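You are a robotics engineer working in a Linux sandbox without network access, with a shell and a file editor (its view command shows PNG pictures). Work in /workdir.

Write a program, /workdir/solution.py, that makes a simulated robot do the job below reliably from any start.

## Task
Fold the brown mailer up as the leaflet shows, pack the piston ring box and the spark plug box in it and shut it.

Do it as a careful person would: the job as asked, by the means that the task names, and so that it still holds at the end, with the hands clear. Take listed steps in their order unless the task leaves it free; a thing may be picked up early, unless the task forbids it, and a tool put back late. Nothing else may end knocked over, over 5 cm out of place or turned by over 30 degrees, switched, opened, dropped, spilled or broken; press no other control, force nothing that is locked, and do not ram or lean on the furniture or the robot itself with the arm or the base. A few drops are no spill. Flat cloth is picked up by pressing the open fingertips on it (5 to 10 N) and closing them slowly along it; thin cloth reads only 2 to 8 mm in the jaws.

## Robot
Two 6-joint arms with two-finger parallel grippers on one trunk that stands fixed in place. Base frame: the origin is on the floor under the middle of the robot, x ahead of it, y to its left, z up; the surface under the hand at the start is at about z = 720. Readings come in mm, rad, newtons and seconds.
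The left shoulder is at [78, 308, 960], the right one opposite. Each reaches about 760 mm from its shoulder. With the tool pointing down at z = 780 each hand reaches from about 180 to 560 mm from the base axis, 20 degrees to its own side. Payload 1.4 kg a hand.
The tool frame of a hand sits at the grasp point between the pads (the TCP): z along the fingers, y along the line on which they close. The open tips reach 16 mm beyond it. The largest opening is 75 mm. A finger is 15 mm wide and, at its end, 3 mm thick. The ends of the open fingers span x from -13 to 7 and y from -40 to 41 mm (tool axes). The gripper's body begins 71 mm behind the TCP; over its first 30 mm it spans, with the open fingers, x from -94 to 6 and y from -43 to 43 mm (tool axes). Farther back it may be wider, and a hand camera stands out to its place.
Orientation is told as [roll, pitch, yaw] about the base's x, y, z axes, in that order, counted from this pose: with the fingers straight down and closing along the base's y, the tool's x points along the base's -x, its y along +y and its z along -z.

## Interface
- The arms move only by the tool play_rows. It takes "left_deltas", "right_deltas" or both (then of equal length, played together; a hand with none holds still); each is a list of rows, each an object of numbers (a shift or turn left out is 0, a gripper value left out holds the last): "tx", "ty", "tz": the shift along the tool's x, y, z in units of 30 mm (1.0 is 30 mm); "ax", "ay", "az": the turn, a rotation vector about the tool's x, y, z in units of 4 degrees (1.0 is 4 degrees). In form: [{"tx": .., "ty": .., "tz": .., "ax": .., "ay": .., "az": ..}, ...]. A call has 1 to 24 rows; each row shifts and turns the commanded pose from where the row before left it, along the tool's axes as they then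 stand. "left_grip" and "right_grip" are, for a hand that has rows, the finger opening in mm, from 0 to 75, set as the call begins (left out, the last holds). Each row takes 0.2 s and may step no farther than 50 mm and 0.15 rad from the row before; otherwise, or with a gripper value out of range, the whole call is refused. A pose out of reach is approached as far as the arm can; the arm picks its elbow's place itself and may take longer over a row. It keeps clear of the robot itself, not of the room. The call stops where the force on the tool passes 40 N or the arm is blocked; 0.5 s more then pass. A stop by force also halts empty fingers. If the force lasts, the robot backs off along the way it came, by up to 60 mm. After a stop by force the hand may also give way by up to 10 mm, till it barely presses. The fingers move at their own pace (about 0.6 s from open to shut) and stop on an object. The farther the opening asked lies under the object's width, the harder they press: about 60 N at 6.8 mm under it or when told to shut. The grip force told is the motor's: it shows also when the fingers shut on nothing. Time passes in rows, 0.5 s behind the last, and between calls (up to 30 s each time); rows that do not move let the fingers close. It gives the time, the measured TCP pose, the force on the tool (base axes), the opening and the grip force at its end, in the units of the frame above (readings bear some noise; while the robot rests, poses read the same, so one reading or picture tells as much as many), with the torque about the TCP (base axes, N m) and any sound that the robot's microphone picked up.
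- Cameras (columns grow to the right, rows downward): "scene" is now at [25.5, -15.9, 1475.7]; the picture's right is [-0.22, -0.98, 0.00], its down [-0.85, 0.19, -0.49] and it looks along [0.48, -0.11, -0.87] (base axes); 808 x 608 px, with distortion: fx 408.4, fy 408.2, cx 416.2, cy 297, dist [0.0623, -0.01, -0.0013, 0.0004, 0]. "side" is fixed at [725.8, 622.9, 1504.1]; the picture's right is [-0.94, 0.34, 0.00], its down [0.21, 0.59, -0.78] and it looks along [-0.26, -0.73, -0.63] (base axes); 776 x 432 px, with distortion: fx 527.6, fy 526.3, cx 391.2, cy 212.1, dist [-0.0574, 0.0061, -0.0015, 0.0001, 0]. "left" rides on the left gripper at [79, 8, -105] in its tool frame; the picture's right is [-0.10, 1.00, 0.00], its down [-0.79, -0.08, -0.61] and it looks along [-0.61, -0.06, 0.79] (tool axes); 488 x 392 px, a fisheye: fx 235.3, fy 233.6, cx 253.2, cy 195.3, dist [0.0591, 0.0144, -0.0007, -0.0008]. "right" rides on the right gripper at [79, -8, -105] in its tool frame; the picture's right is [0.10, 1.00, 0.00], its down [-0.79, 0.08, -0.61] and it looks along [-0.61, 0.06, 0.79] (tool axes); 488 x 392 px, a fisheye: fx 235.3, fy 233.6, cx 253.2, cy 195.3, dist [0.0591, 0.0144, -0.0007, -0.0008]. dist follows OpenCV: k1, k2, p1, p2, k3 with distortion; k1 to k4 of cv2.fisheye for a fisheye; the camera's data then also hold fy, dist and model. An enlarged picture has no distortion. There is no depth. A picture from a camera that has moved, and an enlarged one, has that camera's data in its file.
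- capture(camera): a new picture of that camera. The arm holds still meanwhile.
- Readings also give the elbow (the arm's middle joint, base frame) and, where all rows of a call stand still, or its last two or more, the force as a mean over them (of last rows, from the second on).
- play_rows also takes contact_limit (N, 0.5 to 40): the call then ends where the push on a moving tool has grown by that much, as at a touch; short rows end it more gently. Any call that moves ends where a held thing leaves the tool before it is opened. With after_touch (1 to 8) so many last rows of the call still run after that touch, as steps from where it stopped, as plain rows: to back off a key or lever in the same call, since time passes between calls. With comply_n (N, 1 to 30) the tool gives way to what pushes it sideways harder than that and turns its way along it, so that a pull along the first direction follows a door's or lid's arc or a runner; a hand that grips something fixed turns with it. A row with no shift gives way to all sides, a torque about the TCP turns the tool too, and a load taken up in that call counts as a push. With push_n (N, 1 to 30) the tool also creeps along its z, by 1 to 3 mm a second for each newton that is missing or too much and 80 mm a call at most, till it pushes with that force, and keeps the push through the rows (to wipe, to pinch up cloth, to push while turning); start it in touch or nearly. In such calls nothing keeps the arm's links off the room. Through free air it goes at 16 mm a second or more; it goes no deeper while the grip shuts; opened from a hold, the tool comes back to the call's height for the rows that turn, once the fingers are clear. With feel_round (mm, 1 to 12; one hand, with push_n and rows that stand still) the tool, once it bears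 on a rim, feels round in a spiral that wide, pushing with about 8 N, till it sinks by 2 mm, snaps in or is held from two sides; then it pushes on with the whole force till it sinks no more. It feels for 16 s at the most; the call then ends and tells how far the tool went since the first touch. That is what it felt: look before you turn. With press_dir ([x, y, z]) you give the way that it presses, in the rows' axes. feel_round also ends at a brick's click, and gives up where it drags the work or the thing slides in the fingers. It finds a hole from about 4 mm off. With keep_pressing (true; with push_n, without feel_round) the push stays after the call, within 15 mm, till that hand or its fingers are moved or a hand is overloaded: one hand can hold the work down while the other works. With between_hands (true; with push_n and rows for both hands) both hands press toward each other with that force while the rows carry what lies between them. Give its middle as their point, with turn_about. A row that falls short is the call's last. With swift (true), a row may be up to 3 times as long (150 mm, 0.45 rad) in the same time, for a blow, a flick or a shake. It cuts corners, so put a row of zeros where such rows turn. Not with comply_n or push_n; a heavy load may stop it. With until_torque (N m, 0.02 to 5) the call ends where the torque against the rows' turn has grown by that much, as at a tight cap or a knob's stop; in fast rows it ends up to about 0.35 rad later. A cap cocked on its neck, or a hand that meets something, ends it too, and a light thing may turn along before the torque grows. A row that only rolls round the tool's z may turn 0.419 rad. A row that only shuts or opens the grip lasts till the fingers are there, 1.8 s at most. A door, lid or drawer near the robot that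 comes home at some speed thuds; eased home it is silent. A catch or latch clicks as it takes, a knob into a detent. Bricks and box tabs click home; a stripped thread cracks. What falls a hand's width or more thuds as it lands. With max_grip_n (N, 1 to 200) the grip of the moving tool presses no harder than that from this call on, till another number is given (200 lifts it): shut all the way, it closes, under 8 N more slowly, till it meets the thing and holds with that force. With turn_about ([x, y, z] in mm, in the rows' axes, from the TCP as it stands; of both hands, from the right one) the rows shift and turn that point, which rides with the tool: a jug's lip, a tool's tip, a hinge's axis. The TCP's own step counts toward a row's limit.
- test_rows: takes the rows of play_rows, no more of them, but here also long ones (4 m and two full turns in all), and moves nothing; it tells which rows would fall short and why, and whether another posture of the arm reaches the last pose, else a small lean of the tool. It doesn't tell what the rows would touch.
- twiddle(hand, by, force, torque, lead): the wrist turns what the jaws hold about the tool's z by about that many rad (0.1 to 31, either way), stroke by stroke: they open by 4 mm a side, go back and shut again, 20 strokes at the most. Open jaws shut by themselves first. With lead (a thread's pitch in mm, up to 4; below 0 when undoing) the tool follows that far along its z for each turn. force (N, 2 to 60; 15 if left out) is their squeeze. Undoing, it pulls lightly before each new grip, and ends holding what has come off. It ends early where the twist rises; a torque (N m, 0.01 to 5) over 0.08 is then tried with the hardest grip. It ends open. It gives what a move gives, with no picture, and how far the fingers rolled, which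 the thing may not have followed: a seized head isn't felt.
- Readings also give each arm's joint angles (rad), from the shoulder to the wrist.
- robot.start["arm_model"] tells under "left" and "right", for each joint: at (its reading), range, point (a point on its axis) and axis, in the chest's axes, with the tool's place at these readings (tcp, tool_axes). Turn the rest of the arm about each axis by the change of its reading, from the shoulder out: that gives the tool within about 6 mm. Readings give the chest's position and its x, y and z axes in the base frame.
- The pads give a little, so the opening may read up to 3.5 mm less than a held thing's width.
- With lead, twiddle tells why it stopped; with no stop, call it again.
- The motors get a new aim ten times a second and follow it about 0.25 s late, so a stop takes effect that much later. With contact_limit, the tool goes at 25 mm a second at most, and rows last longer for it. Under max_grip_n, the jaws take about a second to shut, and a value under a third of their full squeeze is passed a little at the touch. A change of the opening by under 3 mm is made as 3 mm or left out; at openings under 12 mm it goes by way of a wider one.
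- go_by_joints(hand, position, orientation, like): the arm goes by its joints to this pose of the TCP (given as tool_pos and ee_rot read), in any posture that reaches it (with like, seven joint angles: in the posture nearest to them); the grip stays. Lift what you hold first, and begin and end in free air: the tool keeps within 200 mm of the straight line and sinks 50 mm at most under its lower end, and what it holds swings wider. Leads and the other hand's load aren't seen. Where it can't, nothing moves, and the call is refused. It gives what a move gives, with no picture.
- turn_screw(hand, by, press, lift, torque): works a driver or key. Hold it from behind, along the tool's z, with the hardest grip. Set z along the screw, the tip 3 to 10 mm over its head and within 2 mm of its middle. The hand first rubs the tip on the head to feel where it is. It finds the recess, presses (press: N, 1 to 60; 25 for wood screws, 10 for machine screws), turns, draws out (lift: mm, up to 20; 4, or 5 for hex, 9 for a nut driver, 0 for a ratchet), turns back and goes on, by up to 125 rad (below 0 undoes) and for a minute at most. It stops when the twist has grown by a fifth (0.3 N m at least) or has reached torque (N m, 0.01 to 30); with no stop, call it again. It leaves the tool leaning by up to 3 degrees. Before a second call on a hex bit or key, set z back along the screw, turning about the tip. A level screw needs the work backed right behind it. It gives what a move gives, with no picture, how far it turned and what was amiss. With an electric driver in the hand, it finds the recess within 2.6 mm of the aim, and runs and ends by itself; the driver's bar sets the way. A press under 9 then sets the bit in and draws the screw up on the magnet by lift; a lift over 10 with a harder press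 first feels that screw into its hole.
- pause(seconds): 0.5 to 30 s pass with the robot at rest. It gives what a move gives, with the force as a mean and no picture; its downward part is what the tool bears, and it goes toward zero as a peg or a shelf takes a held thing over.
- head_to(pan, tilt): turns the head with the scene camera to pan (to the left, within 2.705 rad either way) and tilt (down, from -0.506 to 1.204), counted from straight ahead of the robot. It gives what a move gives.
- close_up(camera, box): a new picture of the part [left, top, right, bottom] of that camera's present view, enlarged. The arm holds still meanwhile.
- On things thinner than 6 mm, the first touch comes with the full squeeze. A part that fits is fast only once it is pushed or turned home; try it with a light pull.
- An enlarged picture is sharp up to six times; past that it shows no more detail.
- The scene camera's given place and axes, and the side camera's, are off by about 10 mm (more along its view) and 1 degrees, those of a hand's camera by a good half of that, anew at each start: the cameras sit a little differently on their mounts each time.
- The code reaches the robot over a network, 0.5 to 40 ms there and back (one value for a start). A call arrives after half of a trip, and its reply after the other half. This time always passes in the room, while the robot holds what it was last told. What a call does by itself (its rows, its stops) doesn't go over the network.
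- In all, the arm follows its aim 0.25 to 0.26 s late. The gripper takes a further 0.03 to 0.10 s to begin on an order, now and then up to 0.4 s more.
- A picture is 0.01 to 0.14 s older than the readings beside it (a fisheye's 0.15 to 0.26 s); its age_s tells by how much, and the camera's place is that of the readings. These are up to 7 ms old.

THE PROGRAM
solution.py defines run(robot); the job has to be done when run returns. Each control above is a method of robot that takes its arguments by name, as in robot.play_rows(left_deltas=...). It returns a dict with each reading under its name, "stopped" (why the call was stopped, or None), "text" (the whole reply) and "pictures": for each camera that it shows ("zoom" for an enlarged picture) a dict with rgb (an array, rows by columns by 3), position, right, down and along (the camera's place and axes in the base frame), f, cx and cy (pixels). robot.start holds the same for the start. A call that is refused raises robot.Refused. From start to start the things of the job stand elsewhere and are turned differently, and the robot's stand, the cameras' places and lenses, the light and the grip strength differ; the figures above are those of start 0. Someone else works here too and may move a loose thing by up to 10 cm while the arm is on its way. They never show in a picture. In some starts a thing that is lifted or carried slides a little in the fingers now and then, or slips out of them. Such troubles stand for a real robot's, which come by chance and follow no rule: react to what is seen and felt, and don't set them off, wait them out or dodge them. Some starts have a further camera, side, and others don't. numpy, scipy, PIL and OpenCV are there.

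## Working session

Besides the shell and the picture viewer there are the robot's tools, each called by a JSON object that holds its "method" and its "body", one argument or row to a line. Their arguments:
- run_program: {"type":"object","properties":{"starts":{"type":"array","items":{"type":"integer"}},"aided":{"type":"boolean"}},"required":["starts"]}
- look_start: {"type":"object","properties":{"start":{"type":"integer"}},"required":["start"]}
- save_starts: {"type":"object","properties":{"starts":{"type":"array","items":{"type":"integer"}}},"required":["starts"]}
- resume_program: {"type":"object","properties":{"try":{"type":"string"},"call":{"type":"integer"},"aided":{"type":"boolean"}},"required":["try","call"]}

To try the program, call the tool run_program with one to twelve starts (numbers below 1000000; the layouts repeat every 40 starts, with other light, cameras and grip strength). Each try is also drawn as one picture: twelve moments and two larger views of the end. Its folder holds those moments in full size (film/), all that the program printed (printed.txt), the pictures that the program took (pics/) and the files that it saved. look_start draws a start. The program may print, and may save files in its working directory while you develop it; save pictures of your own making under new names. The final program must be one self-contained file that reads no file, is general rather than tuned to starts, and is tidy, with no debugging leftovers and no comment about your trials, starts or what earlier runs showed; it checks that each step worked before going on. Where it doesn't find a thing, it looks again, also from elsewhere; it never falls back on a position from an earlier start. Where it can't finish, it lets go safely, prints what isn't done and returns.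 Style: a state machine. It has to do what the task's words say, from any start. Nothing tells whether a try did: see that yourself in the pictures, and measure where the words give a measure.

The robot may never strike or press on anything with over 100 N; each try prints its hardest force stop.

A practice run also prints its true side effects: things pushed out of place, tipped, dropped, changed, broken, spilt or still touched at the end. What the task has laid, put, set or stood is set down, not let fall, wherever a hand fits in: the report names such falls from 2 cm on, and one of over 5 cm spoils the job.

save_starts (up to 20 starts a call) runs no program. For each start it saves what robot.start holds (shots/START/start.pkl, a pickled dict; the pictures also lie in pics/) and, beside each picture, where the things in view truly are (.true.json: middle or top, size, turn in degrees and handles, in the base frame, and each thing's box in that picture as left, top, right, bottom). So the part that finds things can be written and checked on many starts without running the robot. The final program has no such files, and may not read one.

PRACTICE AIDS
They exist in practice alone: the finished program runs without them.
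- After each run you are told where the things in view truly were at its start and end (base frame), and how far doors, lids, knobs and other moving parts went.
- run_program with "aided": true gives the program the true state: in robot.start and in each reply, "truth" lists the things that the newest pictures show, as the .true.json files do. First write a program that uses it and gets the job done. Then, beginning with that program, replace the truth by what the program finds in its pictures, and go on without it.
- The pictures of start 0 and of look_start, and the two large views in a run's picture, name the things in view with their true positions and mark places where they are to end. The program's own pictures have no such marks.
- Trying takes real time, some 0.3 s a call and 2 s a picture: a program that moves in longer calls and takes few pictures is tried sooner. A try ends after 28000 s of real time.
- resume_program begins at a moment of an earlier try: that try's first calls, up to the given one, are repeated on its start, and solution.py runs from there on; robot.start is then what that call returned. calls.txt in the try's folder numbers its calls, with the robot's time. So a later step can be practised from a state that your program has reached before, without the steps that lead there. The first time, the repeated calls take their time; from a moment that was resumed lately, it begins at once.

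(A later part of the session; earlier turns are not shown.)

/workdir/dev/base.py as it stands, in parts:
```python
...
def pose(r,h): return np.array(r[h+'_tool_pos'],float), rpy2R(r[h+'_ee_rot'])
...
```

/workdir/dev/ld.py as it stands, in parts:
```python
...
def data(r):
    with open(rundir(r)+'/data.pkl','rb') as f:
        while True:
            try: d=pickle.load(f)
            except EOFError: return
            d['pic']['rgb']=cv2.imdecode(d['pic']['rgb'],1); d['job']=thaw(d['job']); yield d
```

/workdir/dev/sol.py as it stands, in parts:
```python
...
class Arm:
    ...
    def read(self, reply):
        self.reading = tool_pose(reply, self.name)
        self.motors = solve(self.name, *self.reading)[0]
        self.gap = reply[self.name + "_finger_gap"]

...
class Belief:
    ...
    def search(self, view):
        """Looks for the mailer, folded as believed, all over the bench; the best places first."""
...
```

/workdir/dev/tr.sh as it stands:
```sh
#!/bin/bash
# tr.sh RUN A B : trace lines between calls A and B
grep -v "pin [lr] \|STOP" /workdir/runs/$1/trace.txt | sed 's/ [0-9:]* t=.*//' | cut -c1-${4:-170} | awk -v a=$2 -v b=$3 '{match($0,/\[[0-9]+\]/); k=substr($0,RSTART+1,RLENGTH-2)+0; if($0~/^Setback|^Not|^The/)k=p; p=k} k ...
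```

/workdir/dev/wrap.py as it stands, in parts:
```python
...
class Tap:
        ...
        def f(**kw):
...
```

```bash
cd /workdir && dev/tr.sh 081_start4 240 310 150 | grep -v "^==.*\(park\|drag\)"; echo; dev/tr.sh 081_start29 228 280 150 | grep -E "LOOK|peek|Setb|pushed"; echo; dev/tr.sh 081_start22 335 390 150| grep -E "LOOK|peek|Setb|pushed"; echo;  dev/tr.sh 081_start12 187 260 150| grep -E "LOOK|peek|Setb|pushed"
```

```text
   [240] pushed l goal [-53.3  42.4  35.1] miss [-0.8 -0.6 -2.4] F [-2.2 -3.3  0.8] gap 0.0 36.0
[241] peek pushed box 425,14,1 -96 t0 | F=75 B=65 lfe=88 lbe=152 rfe=-5
[244] LOOK 0.90 box 425,14,1 -96 t0 | F=75 lfe=88 lbe=91 rfe=-5 rbe=-10
== [244] right_ears
   [256] pushed r goal [ 54.5 -35.3  34.2] miss [-13.1   9.6   7.6] F [ 2.4 -0.4  0.3] gap 0.0 37.9
[257] peek pushed box 425,14,1 -96 t0 | F=71 B=66 lfe=88 lbe=91 rfe=146 rbe=-10
[260] LOOK 0.89 box 425,14,1 -96 t0 | F=71 lfe=88 lbe=91 rfe=88 rbe=-10
   [268] pushed r goal [53.3 42.7 35.1] miss [-3.9  4.8  6.2] F [ 2.4 -2.2  1.6] gap 0.0 38.4
[269] peek pushed box 425,14,1 -96 t0 | F=71 B=77 lfe=88 rfe=88
[272] LOOK 0.90 box 425,14,1 -96 t0 | F=71[69] lfe=88 lbe=91 rfe=88
   [278] pushed r goal [53.7 35.9 33.3] miss [-4.1  3.   5.7] F [ 1.9 -2.2  0.8] gap 0.0 38.5
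[279] peek pushed box 425,14,1 -96 t0 | F=71 B=78 lfe=88 rfe=88
[282] LOOK 0.90 box 425,14,1 -96 t0 | F=71[69] lfe=88 lbe=91 rfe=88
Setback in right_ears: the right back ear springs back
== [282] recover
[291] LOOK 0.92 box 425,14,1 -96 t0 | lfe=88
== [293] right_ears
   [303] pushed r goal [53.7 35.1 33. ] miss [-1.7 -1.  -0.6] F [ 2.5 -2.8  1.8] gap 0.0 40.7
[304] peek pushed box 425,14,1 -96 t0 | F=71 B=66 lfe=88 rfe=88 rbe=145
[307] LOOK 0.92 box 426,14,1 -96 t0 | F=71[69] lfe=88 lbe=91 rfe=88 rbe=87
== [307] right_side

[228] LOOK 0.86 box 417,6,1 -98 t0 | F=66 lfe=88 lbe=90 rfe=91 rbe=-9
   [235] pushed r goal [53.3 42.8 35.2] miss [-3.   2.1  2.9] F [ 1.9 -1.5 -0.2] gap 0.0 39.7
[236] peek pushed box 417,6,1 -98 t0 | F=66 B=75 lfe=88 rfe=91
[239] LOOK 0.89 box 417,6,1 -98 t0 | F=66[62] lfe=88 lbe=90 rfe=91
   [247] pushed r goal [53.6 37.6 33.9] miss [-2.2  0.9  1.7] F [ 1.6 -1.6  0.8] gap 0.0 40.1
[248] peek pushed box 417,6,1 -98 t0 | F=66 B=76 lfe=88 rfe=91
[251] LOOK 0.88 box 417,6,1 -98 t0 | F=66[62] lfe=88 lbe=90 rfe=91
Setback in right_ears: the right back ear springs back
[260] LOOK 0.91 box 417,6,1 -98 t0 | lfe=88
   [272] pushed r goal [53.6 36.6 33.6] miss [ 0.2 -0.9 -0.6] F [ 0.2 -1.4  1.4] gap 0.0 41.6
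[273] peek pushed box 417,6,1 -98 t0 | F=66 B=66 lfe=88 rfe=91 rbe=148
[276] LOOK 0.89 box 417,6,1 -98 t0 | F=66[62] lfe=88 lbe=90 rfe=91 rbe=88

[335] LOOK 0.85 box 397,-31,1 -93 t0 | F=65 lfe=87 lbe=88 rfe=92 rbe=-10
   [343] pushed r goal [53.2 43.6 35.3] miss [-3.5  3.3  4.4] F [ 0.8 -1.8  0.1] gap 0.0 37.4
[344] peek pushed box 397,-31,1 -93 t0 | B=69 lfe=87 lbe=88 rfe=92 rbe=-7
[347] LOOK 0.86 box 397,-31,1 -93 t0 | lfe=87 lbe=88 rfe=92 rbe=-7
   [356] pushed r goal [53.3 41.7 35. ] miss [-2.4  2.1  4.4] F [ 1.3 -0.9  0.4] gap 0.0 37.8
[357] peek pushed box 397,-31,1 -93 t0 | B=73 lfe=87 lbe=88 rfe=92 rbe=-7
[360] LOOK 0.86 box 397,-31,1 -93 t0 | lfe=87 lbe=88 rfe=92 rbe=-7
Setback in right_ears: the right back ear springs back
[369] LOOK 0.90 box 397,-31,0 -93 t0 | rfe=92
   [382] pushed r goal [53.5 39.  34.3] miss [ 0.3 -0.8 -1. ] F [ 0.9 -2.1  0.6] gap 0.0 41.0
[383] peek pushed box 397,-31,1 -93 t0 | B=66 lfe=87 lbe=88 rfe=92 rbe=148
[386] LOOK 0.89 box 398,-31,1 -93 t0 | lfe=87 lbe=88 rfe=92 rbe=88

[187] LOOK 0.79 box 412,-7,0 -91 t0 | F=44 B=66 lfe=22 lbe=-4 rbe=-12
   [201] pushed l goal [-118.4  -62.1   14.6] miss [-1.6 -2.1 -0. ] F [1.2 1.5 1.4] gap 0.0 45.4
[202] peek pushed box 412,-7,1 -91 t0 | F=37 lfe=-4 lbe=-4 rbe=-12
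[204] LOOK 0.80 box 412,-7,1 -91 t0 | F=36 lfe=6 lbe=-4 rbe=-12
   [208] pushed l goal [ 20.  -13.5  24.4] miss [5.2 0.7 4.4] F [-1.1 -1.5  2.1] gap 0.0 44.8
[209] peek pushed box 459,-6,1 -103 t0 | F=100 B=67 lfe=6 lbe=-4 rbe=-12
[212] LOOK 0.05 box 459,-6,1 -103 t0 | F=58[71] B=67[65] lfe=6 rbe=-12
[212] LOOK 0.88 box 459,-6,1 -103 t0 | F=58 B=67 lfe=6 rbe=-12
   [219] pushed l goal [ 20.  -13.5  24.4] miss [7.9 3.9 8.1] F [-2.1 -4.1  2. ] gap 0.0 45.4
[220] peek pushed box 500,-13,1 -115 t0 | F=103 B=68 lfe=6 lbe=-4 rbe=-12
[223] LOOK 0.08 box 500,-13,1 -115 t0 | F=60[78] B=68[66] lfe=6 rbe=-12
[223] LOOK 0.89 box 500,-13,1 -115 t0 | F=60 B=68 lfe=6 rbe=-12
Setback in front_wall: the front wall springs back
[232] LOOK 0.93 box 500,-13,0 -115 t0 | lfe=6[1] rbe=-12
[247] LOOK 0.90 box 466,-4,0 -107 t0 | lfe=6 rbe=-12
[248] LOOK 0.93 box 466,-4,0 -107 t0 | lfe=6 rbe=-12
```

```bash
cd /workdir/dev && cat > t_rbe.py <<'EOF'
import sys; from ld import *
for run in sys.argv[1:]:
    print('---',run); acc={}
    for d in data(run):
        T=d['truth']
        if d['state']=='right_ears':
            g=lambda k:T.get('brown mailer '+k)
            m=T.get('brown mailer'); B=d['job'].mailer.angles
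            if d['kw'].get('camera')=='right': print(d['n'],'z',m and m['centre'][2],'t',m and m['tilt'],*[f"{OLD.SHORT[k]}={g(k)['now']:.1f}[{B[k]:.0f}]/z{g(k)['centre'][2]:.1f}" if g(k) else f"{OLD.SHORT[k]}=?[{B[k]:.0f}]" for k in('back wall','right back ear','right outer wall','right inner wall')])
EOF
OMP_NUM_THREADS=1 python3 t_rbe.py 081_start4 081_start29 081_start22 081_start21 081_start5 081_start8 081_start10 081_start13
```

```text
--- 081_start4
252 z 722.0 t 0 B=?[66] rbe=-10.5[-10]/z746.0 ro=0.0[-2]/z722.0 ri=0.1[4]/z722.0
262 z 722.0 t 0 B=?[66] rbe=-10.5[-10]/z746.0 ro=0.0[-2]/z722.0 ri=0.1[3]/z722.0
274 z 722.0 t 0 B=?[76] rbe=-0.2[1]/z749.0 ro=0.2[-2]/z722.0 ri=0.1[4]/z722.0
300 z 722.0 t 0 B=?[78] rbe=0.5[-0]/z749.0 ro=0.1[-2]/z722.0 ri=0.1[2]/z722.0
--- 081_start29
220 z 722.0 t 0 B=?[66] rbe=-9.3[-8]/z746.0 ro=0.0[-2]/z722.0 ri=0.1[3]/z722.0
230 z 722.0 t 0 B=?[66] rbe=-9.3[-8]/z746.0 ro=0.0[-1]/z722.0 ri=0.1[2]/z722.0
241 z 722.0 t 0 B=?[74] rbe=0.9[3]/z749.0 ro=0.0[-0]/z722.0 ri=0.1[4]/z722.0
269 z 722.0 t 0 B=?[76] rbe=0.8[1]/z749.0 ro=0.0[-1]/z722.0 ri=0.1[4]/z722.0
--- 081_start22
326 z 722.0 t 0 B=65.3[65]/z748.0 rbe=?[-9] ro=0.0[-2]/z722.0 ri=0.1[4]/z722.0
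337 z 722.0 t 0 B=?[65] rbe=-9.9[-10]/z745.0 ro=0.0[-1]/z722.0 ri=0.1[3]/z722.0
350 z 722.0 t 0 B=?[68] rbe=-7.1[-7]/z747.0 ro=0.0[0]/z722.0 ri=0.1[3]/z722.0
379 z 722.0 t 0 B=72.6[72]/z750.0 rbe=-7.2[-7]/z747.0 ro=0.0[-0]/z722.0 ri=0.1[4]/z722.0
--- 081_start21
229 z 722.0 t 0 B=?[66] rbe=-10.4[-10]/z745.0 ro=0.0[-2]/z722.0 ri=0.1[2]/z722.0
241 z 722.0 t 0 B=?[66] rbe=-10.4[-11]/z745.0 ro=0.0[0]/z722.0 ri=0.1[1]/z722.0
--- 081_start5
278 z 722.0 t 0 B=?[66] rbe=-9.9[-10]/z745.0 ro=0.0[-3]/z722.0 ri=0.2[2]/z722.0
287 z 722.0 t 0 B=?[66] rbe=-9.9[-10]/z745.0 ro=0.0[-3]/z722.0 ri=0.2[1]/z722.0
--- 081_start8
233 z 722.0 t 0 B=?[67] rbe=-10.1[-9]/z746.0 ro=0.0[-2]/z722.0 ri=0.1[2]/z722.0
242 z 722.0 t 0 B=?[67] rbe=-10.1[-9]/z746.0 ro=0.0[-3]/z722.0 ri=0.1[2]/z722.0
--- 081_start10
275 z 722.0 t 0 B=65.9[65]/z749.0 rbe=?[-10] ro=0.0[-2]/z722.0 ri=0.2[2]/z722.0
287 z 722.0 t 0 B=?[65] rbe=-10.3[-11]/z746.0 ro=0.0[-1]/z722.0 ri=0.2[2]/z722.0
--- 081_start13
297 z 722.0 t 0 B=65.3[65]/z748.0 rbe=?[-8] ro=0.0[-3]/z722.0 ri=0.2[2]/z722.0
308 z 722.0 t 0 B=?[65] rbe=-9.5[-8]/z745.0 ro=0.0[-4]/z722.0 ri=0.2[1]/z722.0
```

```bash
cd /workdir && cat > dev/t_fw.py <<'EOF'
import sys,re,glob
for d in sorted(sum([glob.glob(f'/workdir/runs/{r}*') for r in sys.argv[1:]],[])):
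    try: L=open(d+'/trace.txt').read().split('\n'); G={int(re.match(r'\[(\d+)',l)[1]):l for l in open(d+'/log.txt') if ' goal ' in l}
    except FileNotFoundError: continue
    st=pin=pose=None
    for i,l in enumerate(L):
        if l.startswith('== '): st=l.split()[2]
        m=re.search(r'\[(\d+)\] pin r goal \[ ?1',l)
        if m: pin=int(m[1])
        m=re.search(r'box (\S+),(\S+),\S+ (\S+)',l)
        if m and 'peek' in l and st=='front_wall' and re.search(r'pushed l goal \[ ?[23]\d\.',L[i-1]):
            g=re.sub(r'\s+',' ',G[pin]); f=lambda k:re.search(k+r' (\[.*?\])',g)[1]
            print(d[14:],pose,'d',int(m[1])-pose[0],int(m[3])-pose[2],re.search(r'F=\d+|$',l)[0],'| miss',f('miss'),'rot',f('rot'),'F',f(' F'))
        if m: pose=tuple(map(int,m.groups()))
EOF
python3 dev/t_fw.py 078 079 081
```

```text
078_start14 (406, 22, -89) d 3 -1 F=139 | miss [-0.6 -0.6 -0. ] rot [-0.2 0.5 -0.2] F [ 0.3 1.9 19.8]
078_start2 (396, 10, -88) d 7 -2 F=138 | miss [-1.8 -2.6 -1.7] rot [-0.6 0.6 0.1] F [-0. -1.3 21.6]
078_start20 (411, -84, -87) d 25 -7 F=107 | miss [-0.9 -0. -2.6] rot [-0.2 0.1 -0.5] F [-0.1 -2.7 21.7]
078_start20 (436, -80, -94) d 1 0 F=140 | miss [-0.9 -0. -2.6] rot [-0.2 0.1 -0.5] F [-0.1 -2.7 21.7]
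078_start29 (402, 9, -94) d 9 -2 F=137 | miss [-0.9 -1.3 -2.2] rot [-0.4 0.5 -0.1] F [ 1.4 -1.4 21.9]
078_start3 (422, -90, -91) d 22 -5 F=107 | miss [-0.6 -0.9 -1.5] rot [-0.2 0.2 -0.1] F [ 1.2 -2.2 22.7]
078_start3 (444, -88, -97) d 0 0 F=139 | miss [-0.6 -0.9 -1.5] rot [-0.2 0.2 -0.1] F [ 1.2 -2.2 22.7]
078_start6 (396, 10, -92) d 7 -2 F=138 | miss [-0.4 -2. -1.1] rot [-0.5 0.5 0. ] F [-0.4 -0.4 21.2]
079_start0 (395, -41, -93) d 10 -3 F=137 | miss [-1.5 0.4 0.4] rot [ 0. 0.8 -0. ] F [ 0.3 -0.9 22.5]
079_start1 (435, 42, -70) d 91 1 F=27 | miss [ 29.2 -53.3 -31.6] rot [-11.8 -3.7 -1.1] F [ 0.4 -1.1 0.1]
079_start1 (526, 95, -69) d 83 8 F=27 | miss [ 29.2 -53.3 -31.6] rot [-11.8 -3.7 -1.1] F [ 0.4 -1.1 0.1]
079_start12 (410, -8, -90) d 17 -5 F=136 | miss [-0.8 1.1 -2. ] rot [-0.2 0.2 -0.1] F [ 0.7 -2.2 22.8]
079_start13 (411, -2, -90) d 58 -20 F=43 | miss [ 43.7 -31.9 -9.6] rot [-7.8 -7.4 -0.8] F [ 0. -0.2 1.7]
079_start13 (469, -14, -110) d 50 -21 F=41 | miss [ 43.7 -31.9 -9.6] rot [-7.8 -7.4 -0.8] F [ 0. -0.2 1.7]
079_start13 (429, 13, -97) d 3 -1 F=139 | miss [-0.5 -2. -0.1] rot [-0.4 0.6 0.4] F [-0.6 -1.8 22.9]
079_start16 (400, -1, -89) d 20 -5 F=135 | miss [-1.9 0.5 -1.4] rot [-0.1 0.7 -0.3] F [ 0.7 -2.6 21. ]
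079_start27 (386, 4, -90) d 42 -10 F=49 | miss [ 46.3 -39.1 -16.4] rot [-10.1 -7.9 -1.2] F [0.9 0.6 0.1]
079_start27 (424, -1, -100) d 33 -5 F=49 | miss [ 46.3 -39.1 -16.4] rot [-10.1 -7.9 -1.2] F [0.9 0.6 0.1]
079_start27 (408, 5, -95) d 3 -1 F=138 | miss [-0.7 -3.2 -2.7] rot [-0.6 0.4 0.1] F [ 0.7 0.2 22.1]
079_start29 (405, 12, -91) d 4 -1 F=138 | miss [-0.2 -1.1 -2. ] rot [-0.3 0.6 -0.1] F [ 0.2 2.1 21.6]
079_start7 (398, -109, -91) d 2 0 F=138 | miss [ 0.5 -1.3 -4.2] rot [-0.3 0.3 -0. ] F [ 1.3 -1.4 24.5]
079_start9 (390, -16, -82) d 18 -5 F=108 | miss [ 0.8 1.2 -0.9] rot [-0. -0.1 -0.3] F [ 1. -2.5 21. ]
079_start9 (409, -12, -88) d 0 0 F=141 | miss [ 0.8 1.2 -0.9] rot [-0. -0.1 -0.3] F [ 1. -2.5 21. ]
081_start1 (401, 10, -92) d 9 -2 F=138 | miss [-0.3 -2.1 -1.2] rot [-0.4 0.4 0.2] F [ 1. -0.5 22.6]
081_start10 (398, -32, -90) d 13 -4 F=136 | miss [-4.5 1.7 -1.2] rot [-0. 0.6 -0.3] F [-0.1 -0.5 22.9]
081_start12 (412, -7, -91) d 47 -12 F=100 | miss [-4.3 5.7 -2.2] rot [ 0.8 0.8 -0.6] F [ 0.6 -1.3 22.4]
081_start12 (459, -6, -103) d 41 -12 F=103 | miss [-4.3 5.7 -2.2] rot [ 0.8 0.8 -0.6] F [ 0.6 -1.3 22.4]
081_start12 (423, 4, -93) d 2 0 F=139 | miss [-0.1 -3. -1.8] rot [-0.6 0.4 0.1] F [ 0.4 0. 21.6]
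081_start13 (402, 1, -92) d 32 -8 F=105 | miss [-3.6 6.3 0.1] rot [ 0.8 0.5 -1.2] F [-0.1 -3.5 24.4]
081_start13 (435, 2, -100) d 0 -1 F=140 | miss [-3.6 6.3 0.1] rot [ 0.8 0.5 -1.2] F [-0.1 -3.5 24.4]
081_start19 (409, -102, -92) d 21 -6 F=108 | miss [-2.5 3.8 -3.5] rot [ 0.4 0.5 -0.7] F [-0.6 -2.3 23.4]
081_start19 (431, -101, -98) d 0 0 F=140 | miss [-2.5 3.8 -3.5] rot [ 0.4 0.5 -0.7] F [-0.6 -2.3 23.4]
081_start21 (413, 1, -86) d 14 -4 F=136 | miss [-3.2 3.6 -0.6] rot [ 0.1 0.4 -1. ] F [-0.7 -0.7 23.3]
081_start22 (384, -32, -89) d 13 -4 F=136 | miss [-5.7 7.1 -2.5] rot [ 1. 1.3 -0.4] F [-0.5 -2.2 22.6]
081_start29 (402, 5, -94) d 16 -4 F=136 | miss [-4.9 2.7 -2. ] rot [ 0.2 1. -0.3] F [ 1.2 -3. 23.3]
081_start4 (396, 12, -88) d 28 -8 F=106 | miss [-5.5 3.3 0.1] rot [ 0.4 0.8 -0.6] F [-0.9 -1.8 19.9]
081_start4 (425, 14, -96) d 0 0 F=140 | miss [-5.5 3.3 0.1] rot [ 0.4 0.8 -0.6] F [-0.9 -1.8 19.9]
081_start5 (391, 13, -92) d 32 -8 F=105 | miss [-4.3 7.1 -0.7] rot [ 0.9 1.2 -1. ] F [ 0.5 -2.3 23.2]
081_start5 (423, 14, -101) d 1 0 F=140 | miss [-4.3 7.1 -0.7] rot [ 0.9 1.2 -1. ] F [ 0.5 -2.3 23.2]
081_start8 (392, 20, -88) d 5 -2 F=138 | miss [-1.2 -2.4 -2.5] rot [-0.3 0.6 0.1] F [ 0.2 1.5 21.8]
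```

```bash
cd /workdir && grep -E "pin r" runs/079_start12/trace.txt | cut -c1-100; sed 's/  */ /g' runs/081_start12/log.txt | awk -F'[][]' '$2>=188 && $2<=196' | cut -c1-215; echo; sed 's/  */ /g' runs/081_start12/log.txt | awk -F'[][]' '$2>=278 && $2<=284' | cut -c1-215;  n=$(grep -E "pin r goal \[ ?19" runs/079_start12/trace.txt | sed -n 2p | grep -oE "[0-9]+" | head -1); echo; sed 's/  */ /g' runs/079_start12/log.txt | awk -F'[][]' -v n=$n '$2>=n-8 && $2<=n' | cut -c1-215
```

```text
   [86] pin r goal [0.  5.  2.8] miss [ 0.8  1.6 -3.1] F [ 0.8 -2.3 23.5] gap 0.0 46.1
   [116] pin r goal [190.   -0.    2.8] miss [-0.2  0.5 -2. ] F [-0.1 -2.5 21.8] gap 65.8 0.2
   [143] pin r goal [-0.  -5.   2.8] miss [ 0.4  1.3 -0.3] F [ 1.7 -0.8 22.6] gap 0.0 45.9
   [174] pin r goal [190.   -0.    2.8] miss [-0.8  1.1 -2. ] F [ 0.7 -2.2 22.8] gap 65.6 0.0
[188] r n8 goal [ 0.1 -5.4 17.8] ff [0. 0. 0.] miss [-7.6 8.6 7.7] rot [ 1.7 1.7 -0. ] F [ 1.1 -0.1 -1.2] g 0.0 46.3 | lead [ 0.4 -0.8 -0.6 0.6 -0.4 0.8] lack [-0.1 -0.5 -0.4 -1.4 -0.1 0. ]
[189] l n18 goal [-215. -20. 150.] ff [0. 0. 0.] miss [-1.4 0.2 1.3] rot [ 0.1 -0.3 -0.1] F [0.4 1.6 0.2] g 20.1 0.1 | lead [ 0.4 -0.8 -0.6 0.6 0.4 -0.8] lack [-0.3 -0.3 0.2 -0.1 -0.3 -0.4]
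[190] r n11 goal [201.7 0. 24.9] ff [0. 0. 0.] miss [-6.2 8.2 2.7] rot [ 1.7 1.3 -0. ] F [-0.2 -1.9 0.3] g 65.8 0.0 | lead [-0.4 0.8 0.6 -0.6 -0.4 -0.8] lack [ 0.3 -0.3 -0.1 -1.8 -0.9 0.4]
[191] sight r 0.74 corr [-0.5 -5.3 -1.8]
[192] r n2 goal [190. -0. 9.8] ff [0. 0. 0.] miss [-5.3 9.5 2.4] rot [2. 1.2 0. ] F [ 0.7 -0.8 0.8] g 65.8 0.0 | lead [ 0.4 0.8 0.6 -0.6 0.4 0.8] lack [ 0.1 -0.2 -0.2 -1.9 -0.8 0.2]
[193] r n1 goal [190. -0. 9.8] ff [0. 0. 0.] miss [-0.9 -3.4 -1.4] rot [-0.6 0.2 -0. ] F [ 0.2 1.8 -1.3] g 65.8 0.0 | lead [ 0.4 -0.7 -0.5 -2.3 -0.6 1. ] lack [ 0.1 0.1 0.2 0.1 -0.4 0.1]
[194] r n1 goal [190. -0. 9.8] ff [0. 0. 0.] miss [-2.5 9.8 0.6] rot [ 2.3 0.7 -0.1] F [ 0.1 -0.4 -0.7] g 65.8 0.1 | lead [ 0.4 -1. -0.7 0.5 -1.2 1.1] lack [-0. -0.1 0.2 -2.5 -0.3 0.1]
[195] r n1 goal [190. -0. 9.8] ff [0. 0. 0.] miss [0.7 1. 0.7] rot [ 0.3 -0.3 -0.1] F [ 0.7 1.8 -0.5] g 65.8 0.1 | lead [ 0.4 -1.2 0.5 -2.1 -1.5 1.1] lack [ 0. -0.2 0.1 -0.2 0.3 0.1]
[196] r n8 goal [190. -0. 2.8] ff [ 0. 0. -18.] miss [-4.3 5.7 -2.2] rot [ 0.8 0.8 -0.6] F [ 0.6 -1.3 22.4] g 65.6 0.1 | lead [ 0.4 0.8 0.6 -0.6 -0.4 0.8] lack [ 0.2 0.7 -0.3 -1.8 -0.6 0.9]

[279] l n11 goal [-215. -20. 150.] ff [0. 0. 0.] miss [ 0.3 1. -0.6] rot [ 0.4 -0.4 -0.1] F [-0.2 -0.3 -1.1] g 0.0 45.9 | lead [ 0.4 0.8 -0.6 0.4 0.4 0.8] lack [-0.1 -0.2 0.3 -0.6 -0.3 -0.2]
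[280] r n16 goal [201.7 -0. 24.9] ff [0. 0. 0.] miss [-1. 1. 1.3] rot [0.2 0.2 0.1] F [ 0. -1.1 1.2] g 66.2 0.0 | lead [ 0.4 0.8 0.6 -0.6 -0.4 -0.8] lack [ 0.1 -0.1 -0.1 0. -0.1 -0. ]
[281] sight r 0.74 corr [-1.4 -3.8 -0.8]
[282] r n2 goal [190. 0. 9.8] ff [0. 0. 0.] miss [-1. 4.4 3. ] rot [0.7 0. 0.1] F [ 0.5 -1.5 0.8] g 66.2 0.0 | lead [ 0.4 0.8 0.2 -0.6 0.4 0.8] lack [ 0.1 -0.3 -0.5 0.1 0.2 -0.1]
[283] r n1 goal [190. 0. 9.8] ff [0. 0. 0.] miss [ 0.2 -5.6 -1.9] rot [-0.9 0. 0.2] F [-0.9 2.2 -1. ] g 66.2 0.2 | lead [ 0.4 -0.7 -0.6 -0.6 0.6 0.8] lack [ 0.1 0.1 0.4 0.5 -0.3 -0.1]
[284] r n8 goal [190. 0. 2.8] ff [ 0. 0. -18.] miss [-0.1 -3. -1.8] rot [-0.6 0.4 0.1] F [ 0.4 0. 21.6] g 66.1 0.1 | lead [ 0.4 0.8 0.6 -0.6 0.4 0.8] lack [-0.1 0.2 0.2 0.1 -0.5 -0.2]

[166] l n2 goal [-104.2 -60.1 31.7] ff [0. 0. 0.] miss [2.7 1.5 1.9] rot [-0.4 -0. 0. ] F [ 0.2 -0.5 -0.1] g 20.4 0.0 | lead [-0.4 -0.8 0.6 -0.6 -0.4 -0.8] lack [ 0.4 -0. -0.6 0.5 -0.1 0.7]
[167] l n4 goal [-139.3 -55.1 59.4] ff [0. 0. 0.] miss [1.2 2. 0.4] rot [ 0.2 0.1 -0. ] F [ 0.2 0.4 -1.6] g 20.4 0.0 | lead [-0.4 -0.8 -0.6 0.6 0.4 -0.8] lack [ 0.2 -0. -0.3 -0.2 0.1 0.4]
[169] r n8 goal [-0.2 -4.7 17.8] ff [0. 0. 0.] miss [-1.6 1.7 2.4] rot [0.2 0.6 0.6] F [ 0.4 0.4 -0.2] g 0.0 45.8 | lead [ 0.4 -0.8 -0.6 0.6 0.4 0.8] lack [-0.2 -0.3 0. -0.3 -0.7 -0.6]
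[170] l n18 goal [-215. -20. 150.] ff [0. 0. 0.] miss [1.6 4.5 1.4] rot [0.6 0.2 0.1] F [ 0. 0. -1.] g 20.4 0.0 | lead [ 0.4 -0.8 -0.6 0.6 0.4 -0.8] lack [ 0.2 0.4 -1. 0.1 0.4 0.3]
[171] r n11 goal [201.7 0. 24.9] ff [0. 0. 0.] miss [ 0.3 0.8 -0.4] rot [ 0. 0.2 -0.1] F [-0.5 0.7 -0.8] g 65.9 0.1 | lead [-0.4 0.8 0.6 -0.6 -0.4 -0.8] lack [-0.1 0.2 -0.1 -0.1 -0.1 -0. ]
[172] sight r 0.75 corr [-0.6 -5.1 -1.9]
[173] r n2 goal [190. -0. 9.8] ff [0. 0. 0.] miss [ 0.7 0.6 -0.1] rot [-0.3 -0.1 -0.1] F [1. 1.2 1. ] g 65.9 0.1 | lead [ 0.4 0.8 0.6 -0.6 0.4 0.8] lack [-0.1 0.3 -0.5 0.6 0. -0.1]
[174] r n8 goal [190. -0. 2.8] ff [ 0. 0. -18.] miss [-0.8 1.1 -2. ] rot [-0.2 0.2 -0.1] F [ 0.7 -2.2 22.8] g 65.6 0.0 | lead [ 0.4 0.8 0.6 -0.6 0.4 0.8] lack [-0. 0.6 -0.5 -0. -0.3 0.1]
```

```bash
cd /workdir && grep -E "STOP|TEXT" runs/081_start12/trace.txt | grep -v click | cut -c1-200; sed 's/  */ /g' runs/081_start12/log.txt | awk -F'[][]' '($2>=117 && $2<=129) || ($2>=180 && $2<=188)' | sed 's/rot.*F \[/F [/' | cut -c1-190; for s in 1 4 5 8 10 13 19 21 22 29; do echo $s $(grep -E "STOP|TEXT" runs/081_start$s/trace.txt | grep -v -E "click|thud" | sed -E 's/ *\[([0-9]+)\] (STOP|TEXT)(.*)(left the tool|force on|short by [0-9.]+ mm and [0-9.]+).*/\1:\4/' | tr '\n' ' '); done
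```

```text
   [120] STOP stopped in row 5 (left hand): the held thing left the tool; the commanded pose is now the measured one
   [182] STOP stopped in row 6 (left hand): the held thing left the tool; the commanded pose is now the measured one
[117] l n2 goal [-104.2 79. 15.6] ff [0. 0. 0.] miss [-0.7 2.6 1.4] F [ 0.1 1.9 -0.8] g 4.0 0.4 | lead [ 0.4 -0.8 0.6 0.6 0.4 0.8] lack [-0. -0.1 -0.5 0.3 0.4 -0.5]
[118] l n16 goal [-104.2 36.3 29.9] ff [0. 0. 0.] miss [ 3.5 -0.7 3.7] F [ 0.8 4.6 -4.9] g 4.9 12.8 | lead [ 0.4 -0.8 0.6 -0.6 0.4 -0.8] lack [ 0.4 -0.6 0.1 0.4 -0.5 -2. ]
[120] l n8 goal [-104.2 60.1 31.7] ff [0. 0. 0.] miss [ 4.1 16.6 2.3] F [-0.1 -0.2 0.4] g 3.2 2.8 | lead [-0.4 0.8 -0.6 0.6 -0.4 0.8] lack [ -3.4 10.1 -19.2 20.1 -9.5 6.3]
[121] r n6 goal [0.3 4.8 2.8] ff [ 0. 0. -20.] miss [ 1.4 0.5 -1.9] F [-0.3 -0.3 22.9] g 0.0 46.1 | lead [-0.4 0.8 -0.6 0.6 -0.4 0.8] lack [ 0.1 0.4 -0.3 0.2 0.8 0.4]
[122] l n3 goal [-104.2 60.1 31.7] ff [0. 0. 0.] miss [2.7 5.6 2.5] F [-0.2 0.4 -1.7] g 3.0 1.2 | lead [-0.4 0.8 -0.6 0.6 -0.4 0.8] lack [ 0.1 -0.1 -0.1 -1.6 -0.3 0.3]
[123] l n2 goal [-104.2 60.1 31.7] ff [0. 0. 0.] miss [2.7 4.4 1.9] F [ 0.3 -0.6 1. ] g 20.0 0.0 | lead [-0.4 0.8 -0.6 0.6 -0.4 0.8] lack [ 0.2 -0.2 0.2 -1.7 -0.1 0.3]
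[124] l n4 goal [-139.3 55.1 59.4] ff [0. 0. 0.] miss [0.3 1.4 2.9] F [ 0.8 0. -1.8] g 20.0 0.0 | lead [-0.4 -0.8 0.3 0.6 -0.4 -0.8] lack [-0.1 -0.3 0.1 -0.3 -0.4 0.1]
[126] r n8 goal [ 0. 5.8 17.8] ff [0. 0. 0.] miss [-6.1 8.2 8.5] F [-0.4 0.9 -1.6] g 0.0 45.9 | lead [-0.4 -0.8 -0.6 0.6 -0.4 0.8] lack [ 0.1 -0.7 -0.3 -1.1 0.6 -0.1]
[127] l n11 goal [-215. -20. 150.] ff [0. 0. 0.] miss [0.9 1.5 1. ] F [ 0.2 0.8 -1.6] g 20.0 0.1 | lead [ 0.4 -0.8 -0.6 0.6 0.4 0.8] lack [ 0.2 -0.1 -0.1 -0.2 0.2 0.1]
[128] r n11 goal [201.7 -0. 24.9] ff [0. 0. 0.] miss [-4.7 6.2 3.6] F [1. 1. 1.] g 65.6 0.1 | lead [-0.4 0.8 0.6 -0.6 -0.4 -0.8] lack [ 0. -0.5 0. -1.1 -1.1 -0.2]
[129] sight r 0.62 corr [ 0.8 -6.4 -2.6]
[180] l n16 goal [-104.2 -36.3 29.9] ff [0. 0. 0.] miss [ 1.6 4.5 -4.6] F [-2.2 -4.9 2.2] g 5.2 14.6 | lead [ 0.4 0.8 -0.6 0.6 0.4 0.8] lack [ 0.2 0.4 -0.6 -0.9 0.5 2.5]
[182] l n8 goal [-104.2 -60.1 31.7] ff [0. 0. 0.] miss [-0. -9.5 -4.4] F [ 0.5 -0.6 -1.6] g 3.3 3.2 | lead [-0.4 -0.8 0.6 -0.6 -0.4 -0.8] lack [ -0.2 -5.4 12.3 -18.8 -2.6 -6.4]
[183] r n6 goal [-0.2 -5. 2.8] ff [ 0. 0. -20.] miss [-4. 2.2 1.2] F [-0.4 0.9 19.8] g 0.0 45.7 | lead [ 0.4 0.2 -0.6 -0.6 -0.4 0.8] lack [ 0. 0.2 -0.4 -0.5 -0.3 0.5]
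[184] l n3 goal [-104.2 -60.1 31.7] ff [0. 0. 0.] miss [ 0.1 -0.7 -2.2] F [0.8 1. 0.2] g 3.1 2.1 | lead [-0.4 -0.8 0.6 -0.6 -0.4 -0.8] lack [ 0.2 -0.1 0.4 -0.7 0.7 0.3]
[185] l n2 goal [-104.2 -60.1 31.7] ff [0. 0. 0.] miss [ 0.3 -0.4 -0.7] F [ 0.2 0.3 -0.8] g 20.1 0.0 | lead [-0.4 -0.8 0.6 -0.6 -0.4 -0.8] lack [ 0.2 -0.1 -0. 0.2 0.6 0.3]
[186] l n4 goal [-139.3 -55.1 59.4] ff [0. 0. 0.] miss [-1. 0.2 0.1] F [-0.4 -0.8 -1.2] g 20.1 0.0 | lead [-0.4 -0.8 -0.6 0.6 0.4 -0.8] lack [-0.1 -0.4 0.4 -0.4 0.4 0.3]
[188] r n8 goal [ 0.1 -5.4 17.8] ff [0. 0. 0.] miss [-7.6 8.6 7.7] F [ 1.1 -0.1 -1.2] g 0.0 46.3 | lead [ 0.4 -0.8 -0.6 0.6 -0.4 0.8] lack [-0.1 -0.5 -0.4 -1.4 -0.1 0. ]
1 165:left the tool 232:force on
4 129:left the tool 186:left the tool
5 121:left the tool
8 120:left the tool 175:force on
10 162:left the tool 220:left the tool 454:left the tool 505:left the tool
13 141:left the tool 202:left the tool
19 61:left the tool 159:left the tool 219:left the tool 224:left the tool 596:left the tool 600:left the tool
21 114:left the tool 174:left the tool 496:left the tool 503:left the tool
22 34:left the tool 146:force on 214:left the tool 272:left the tool
29 46:left the tool 112:left the tool 167:left the tool
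```

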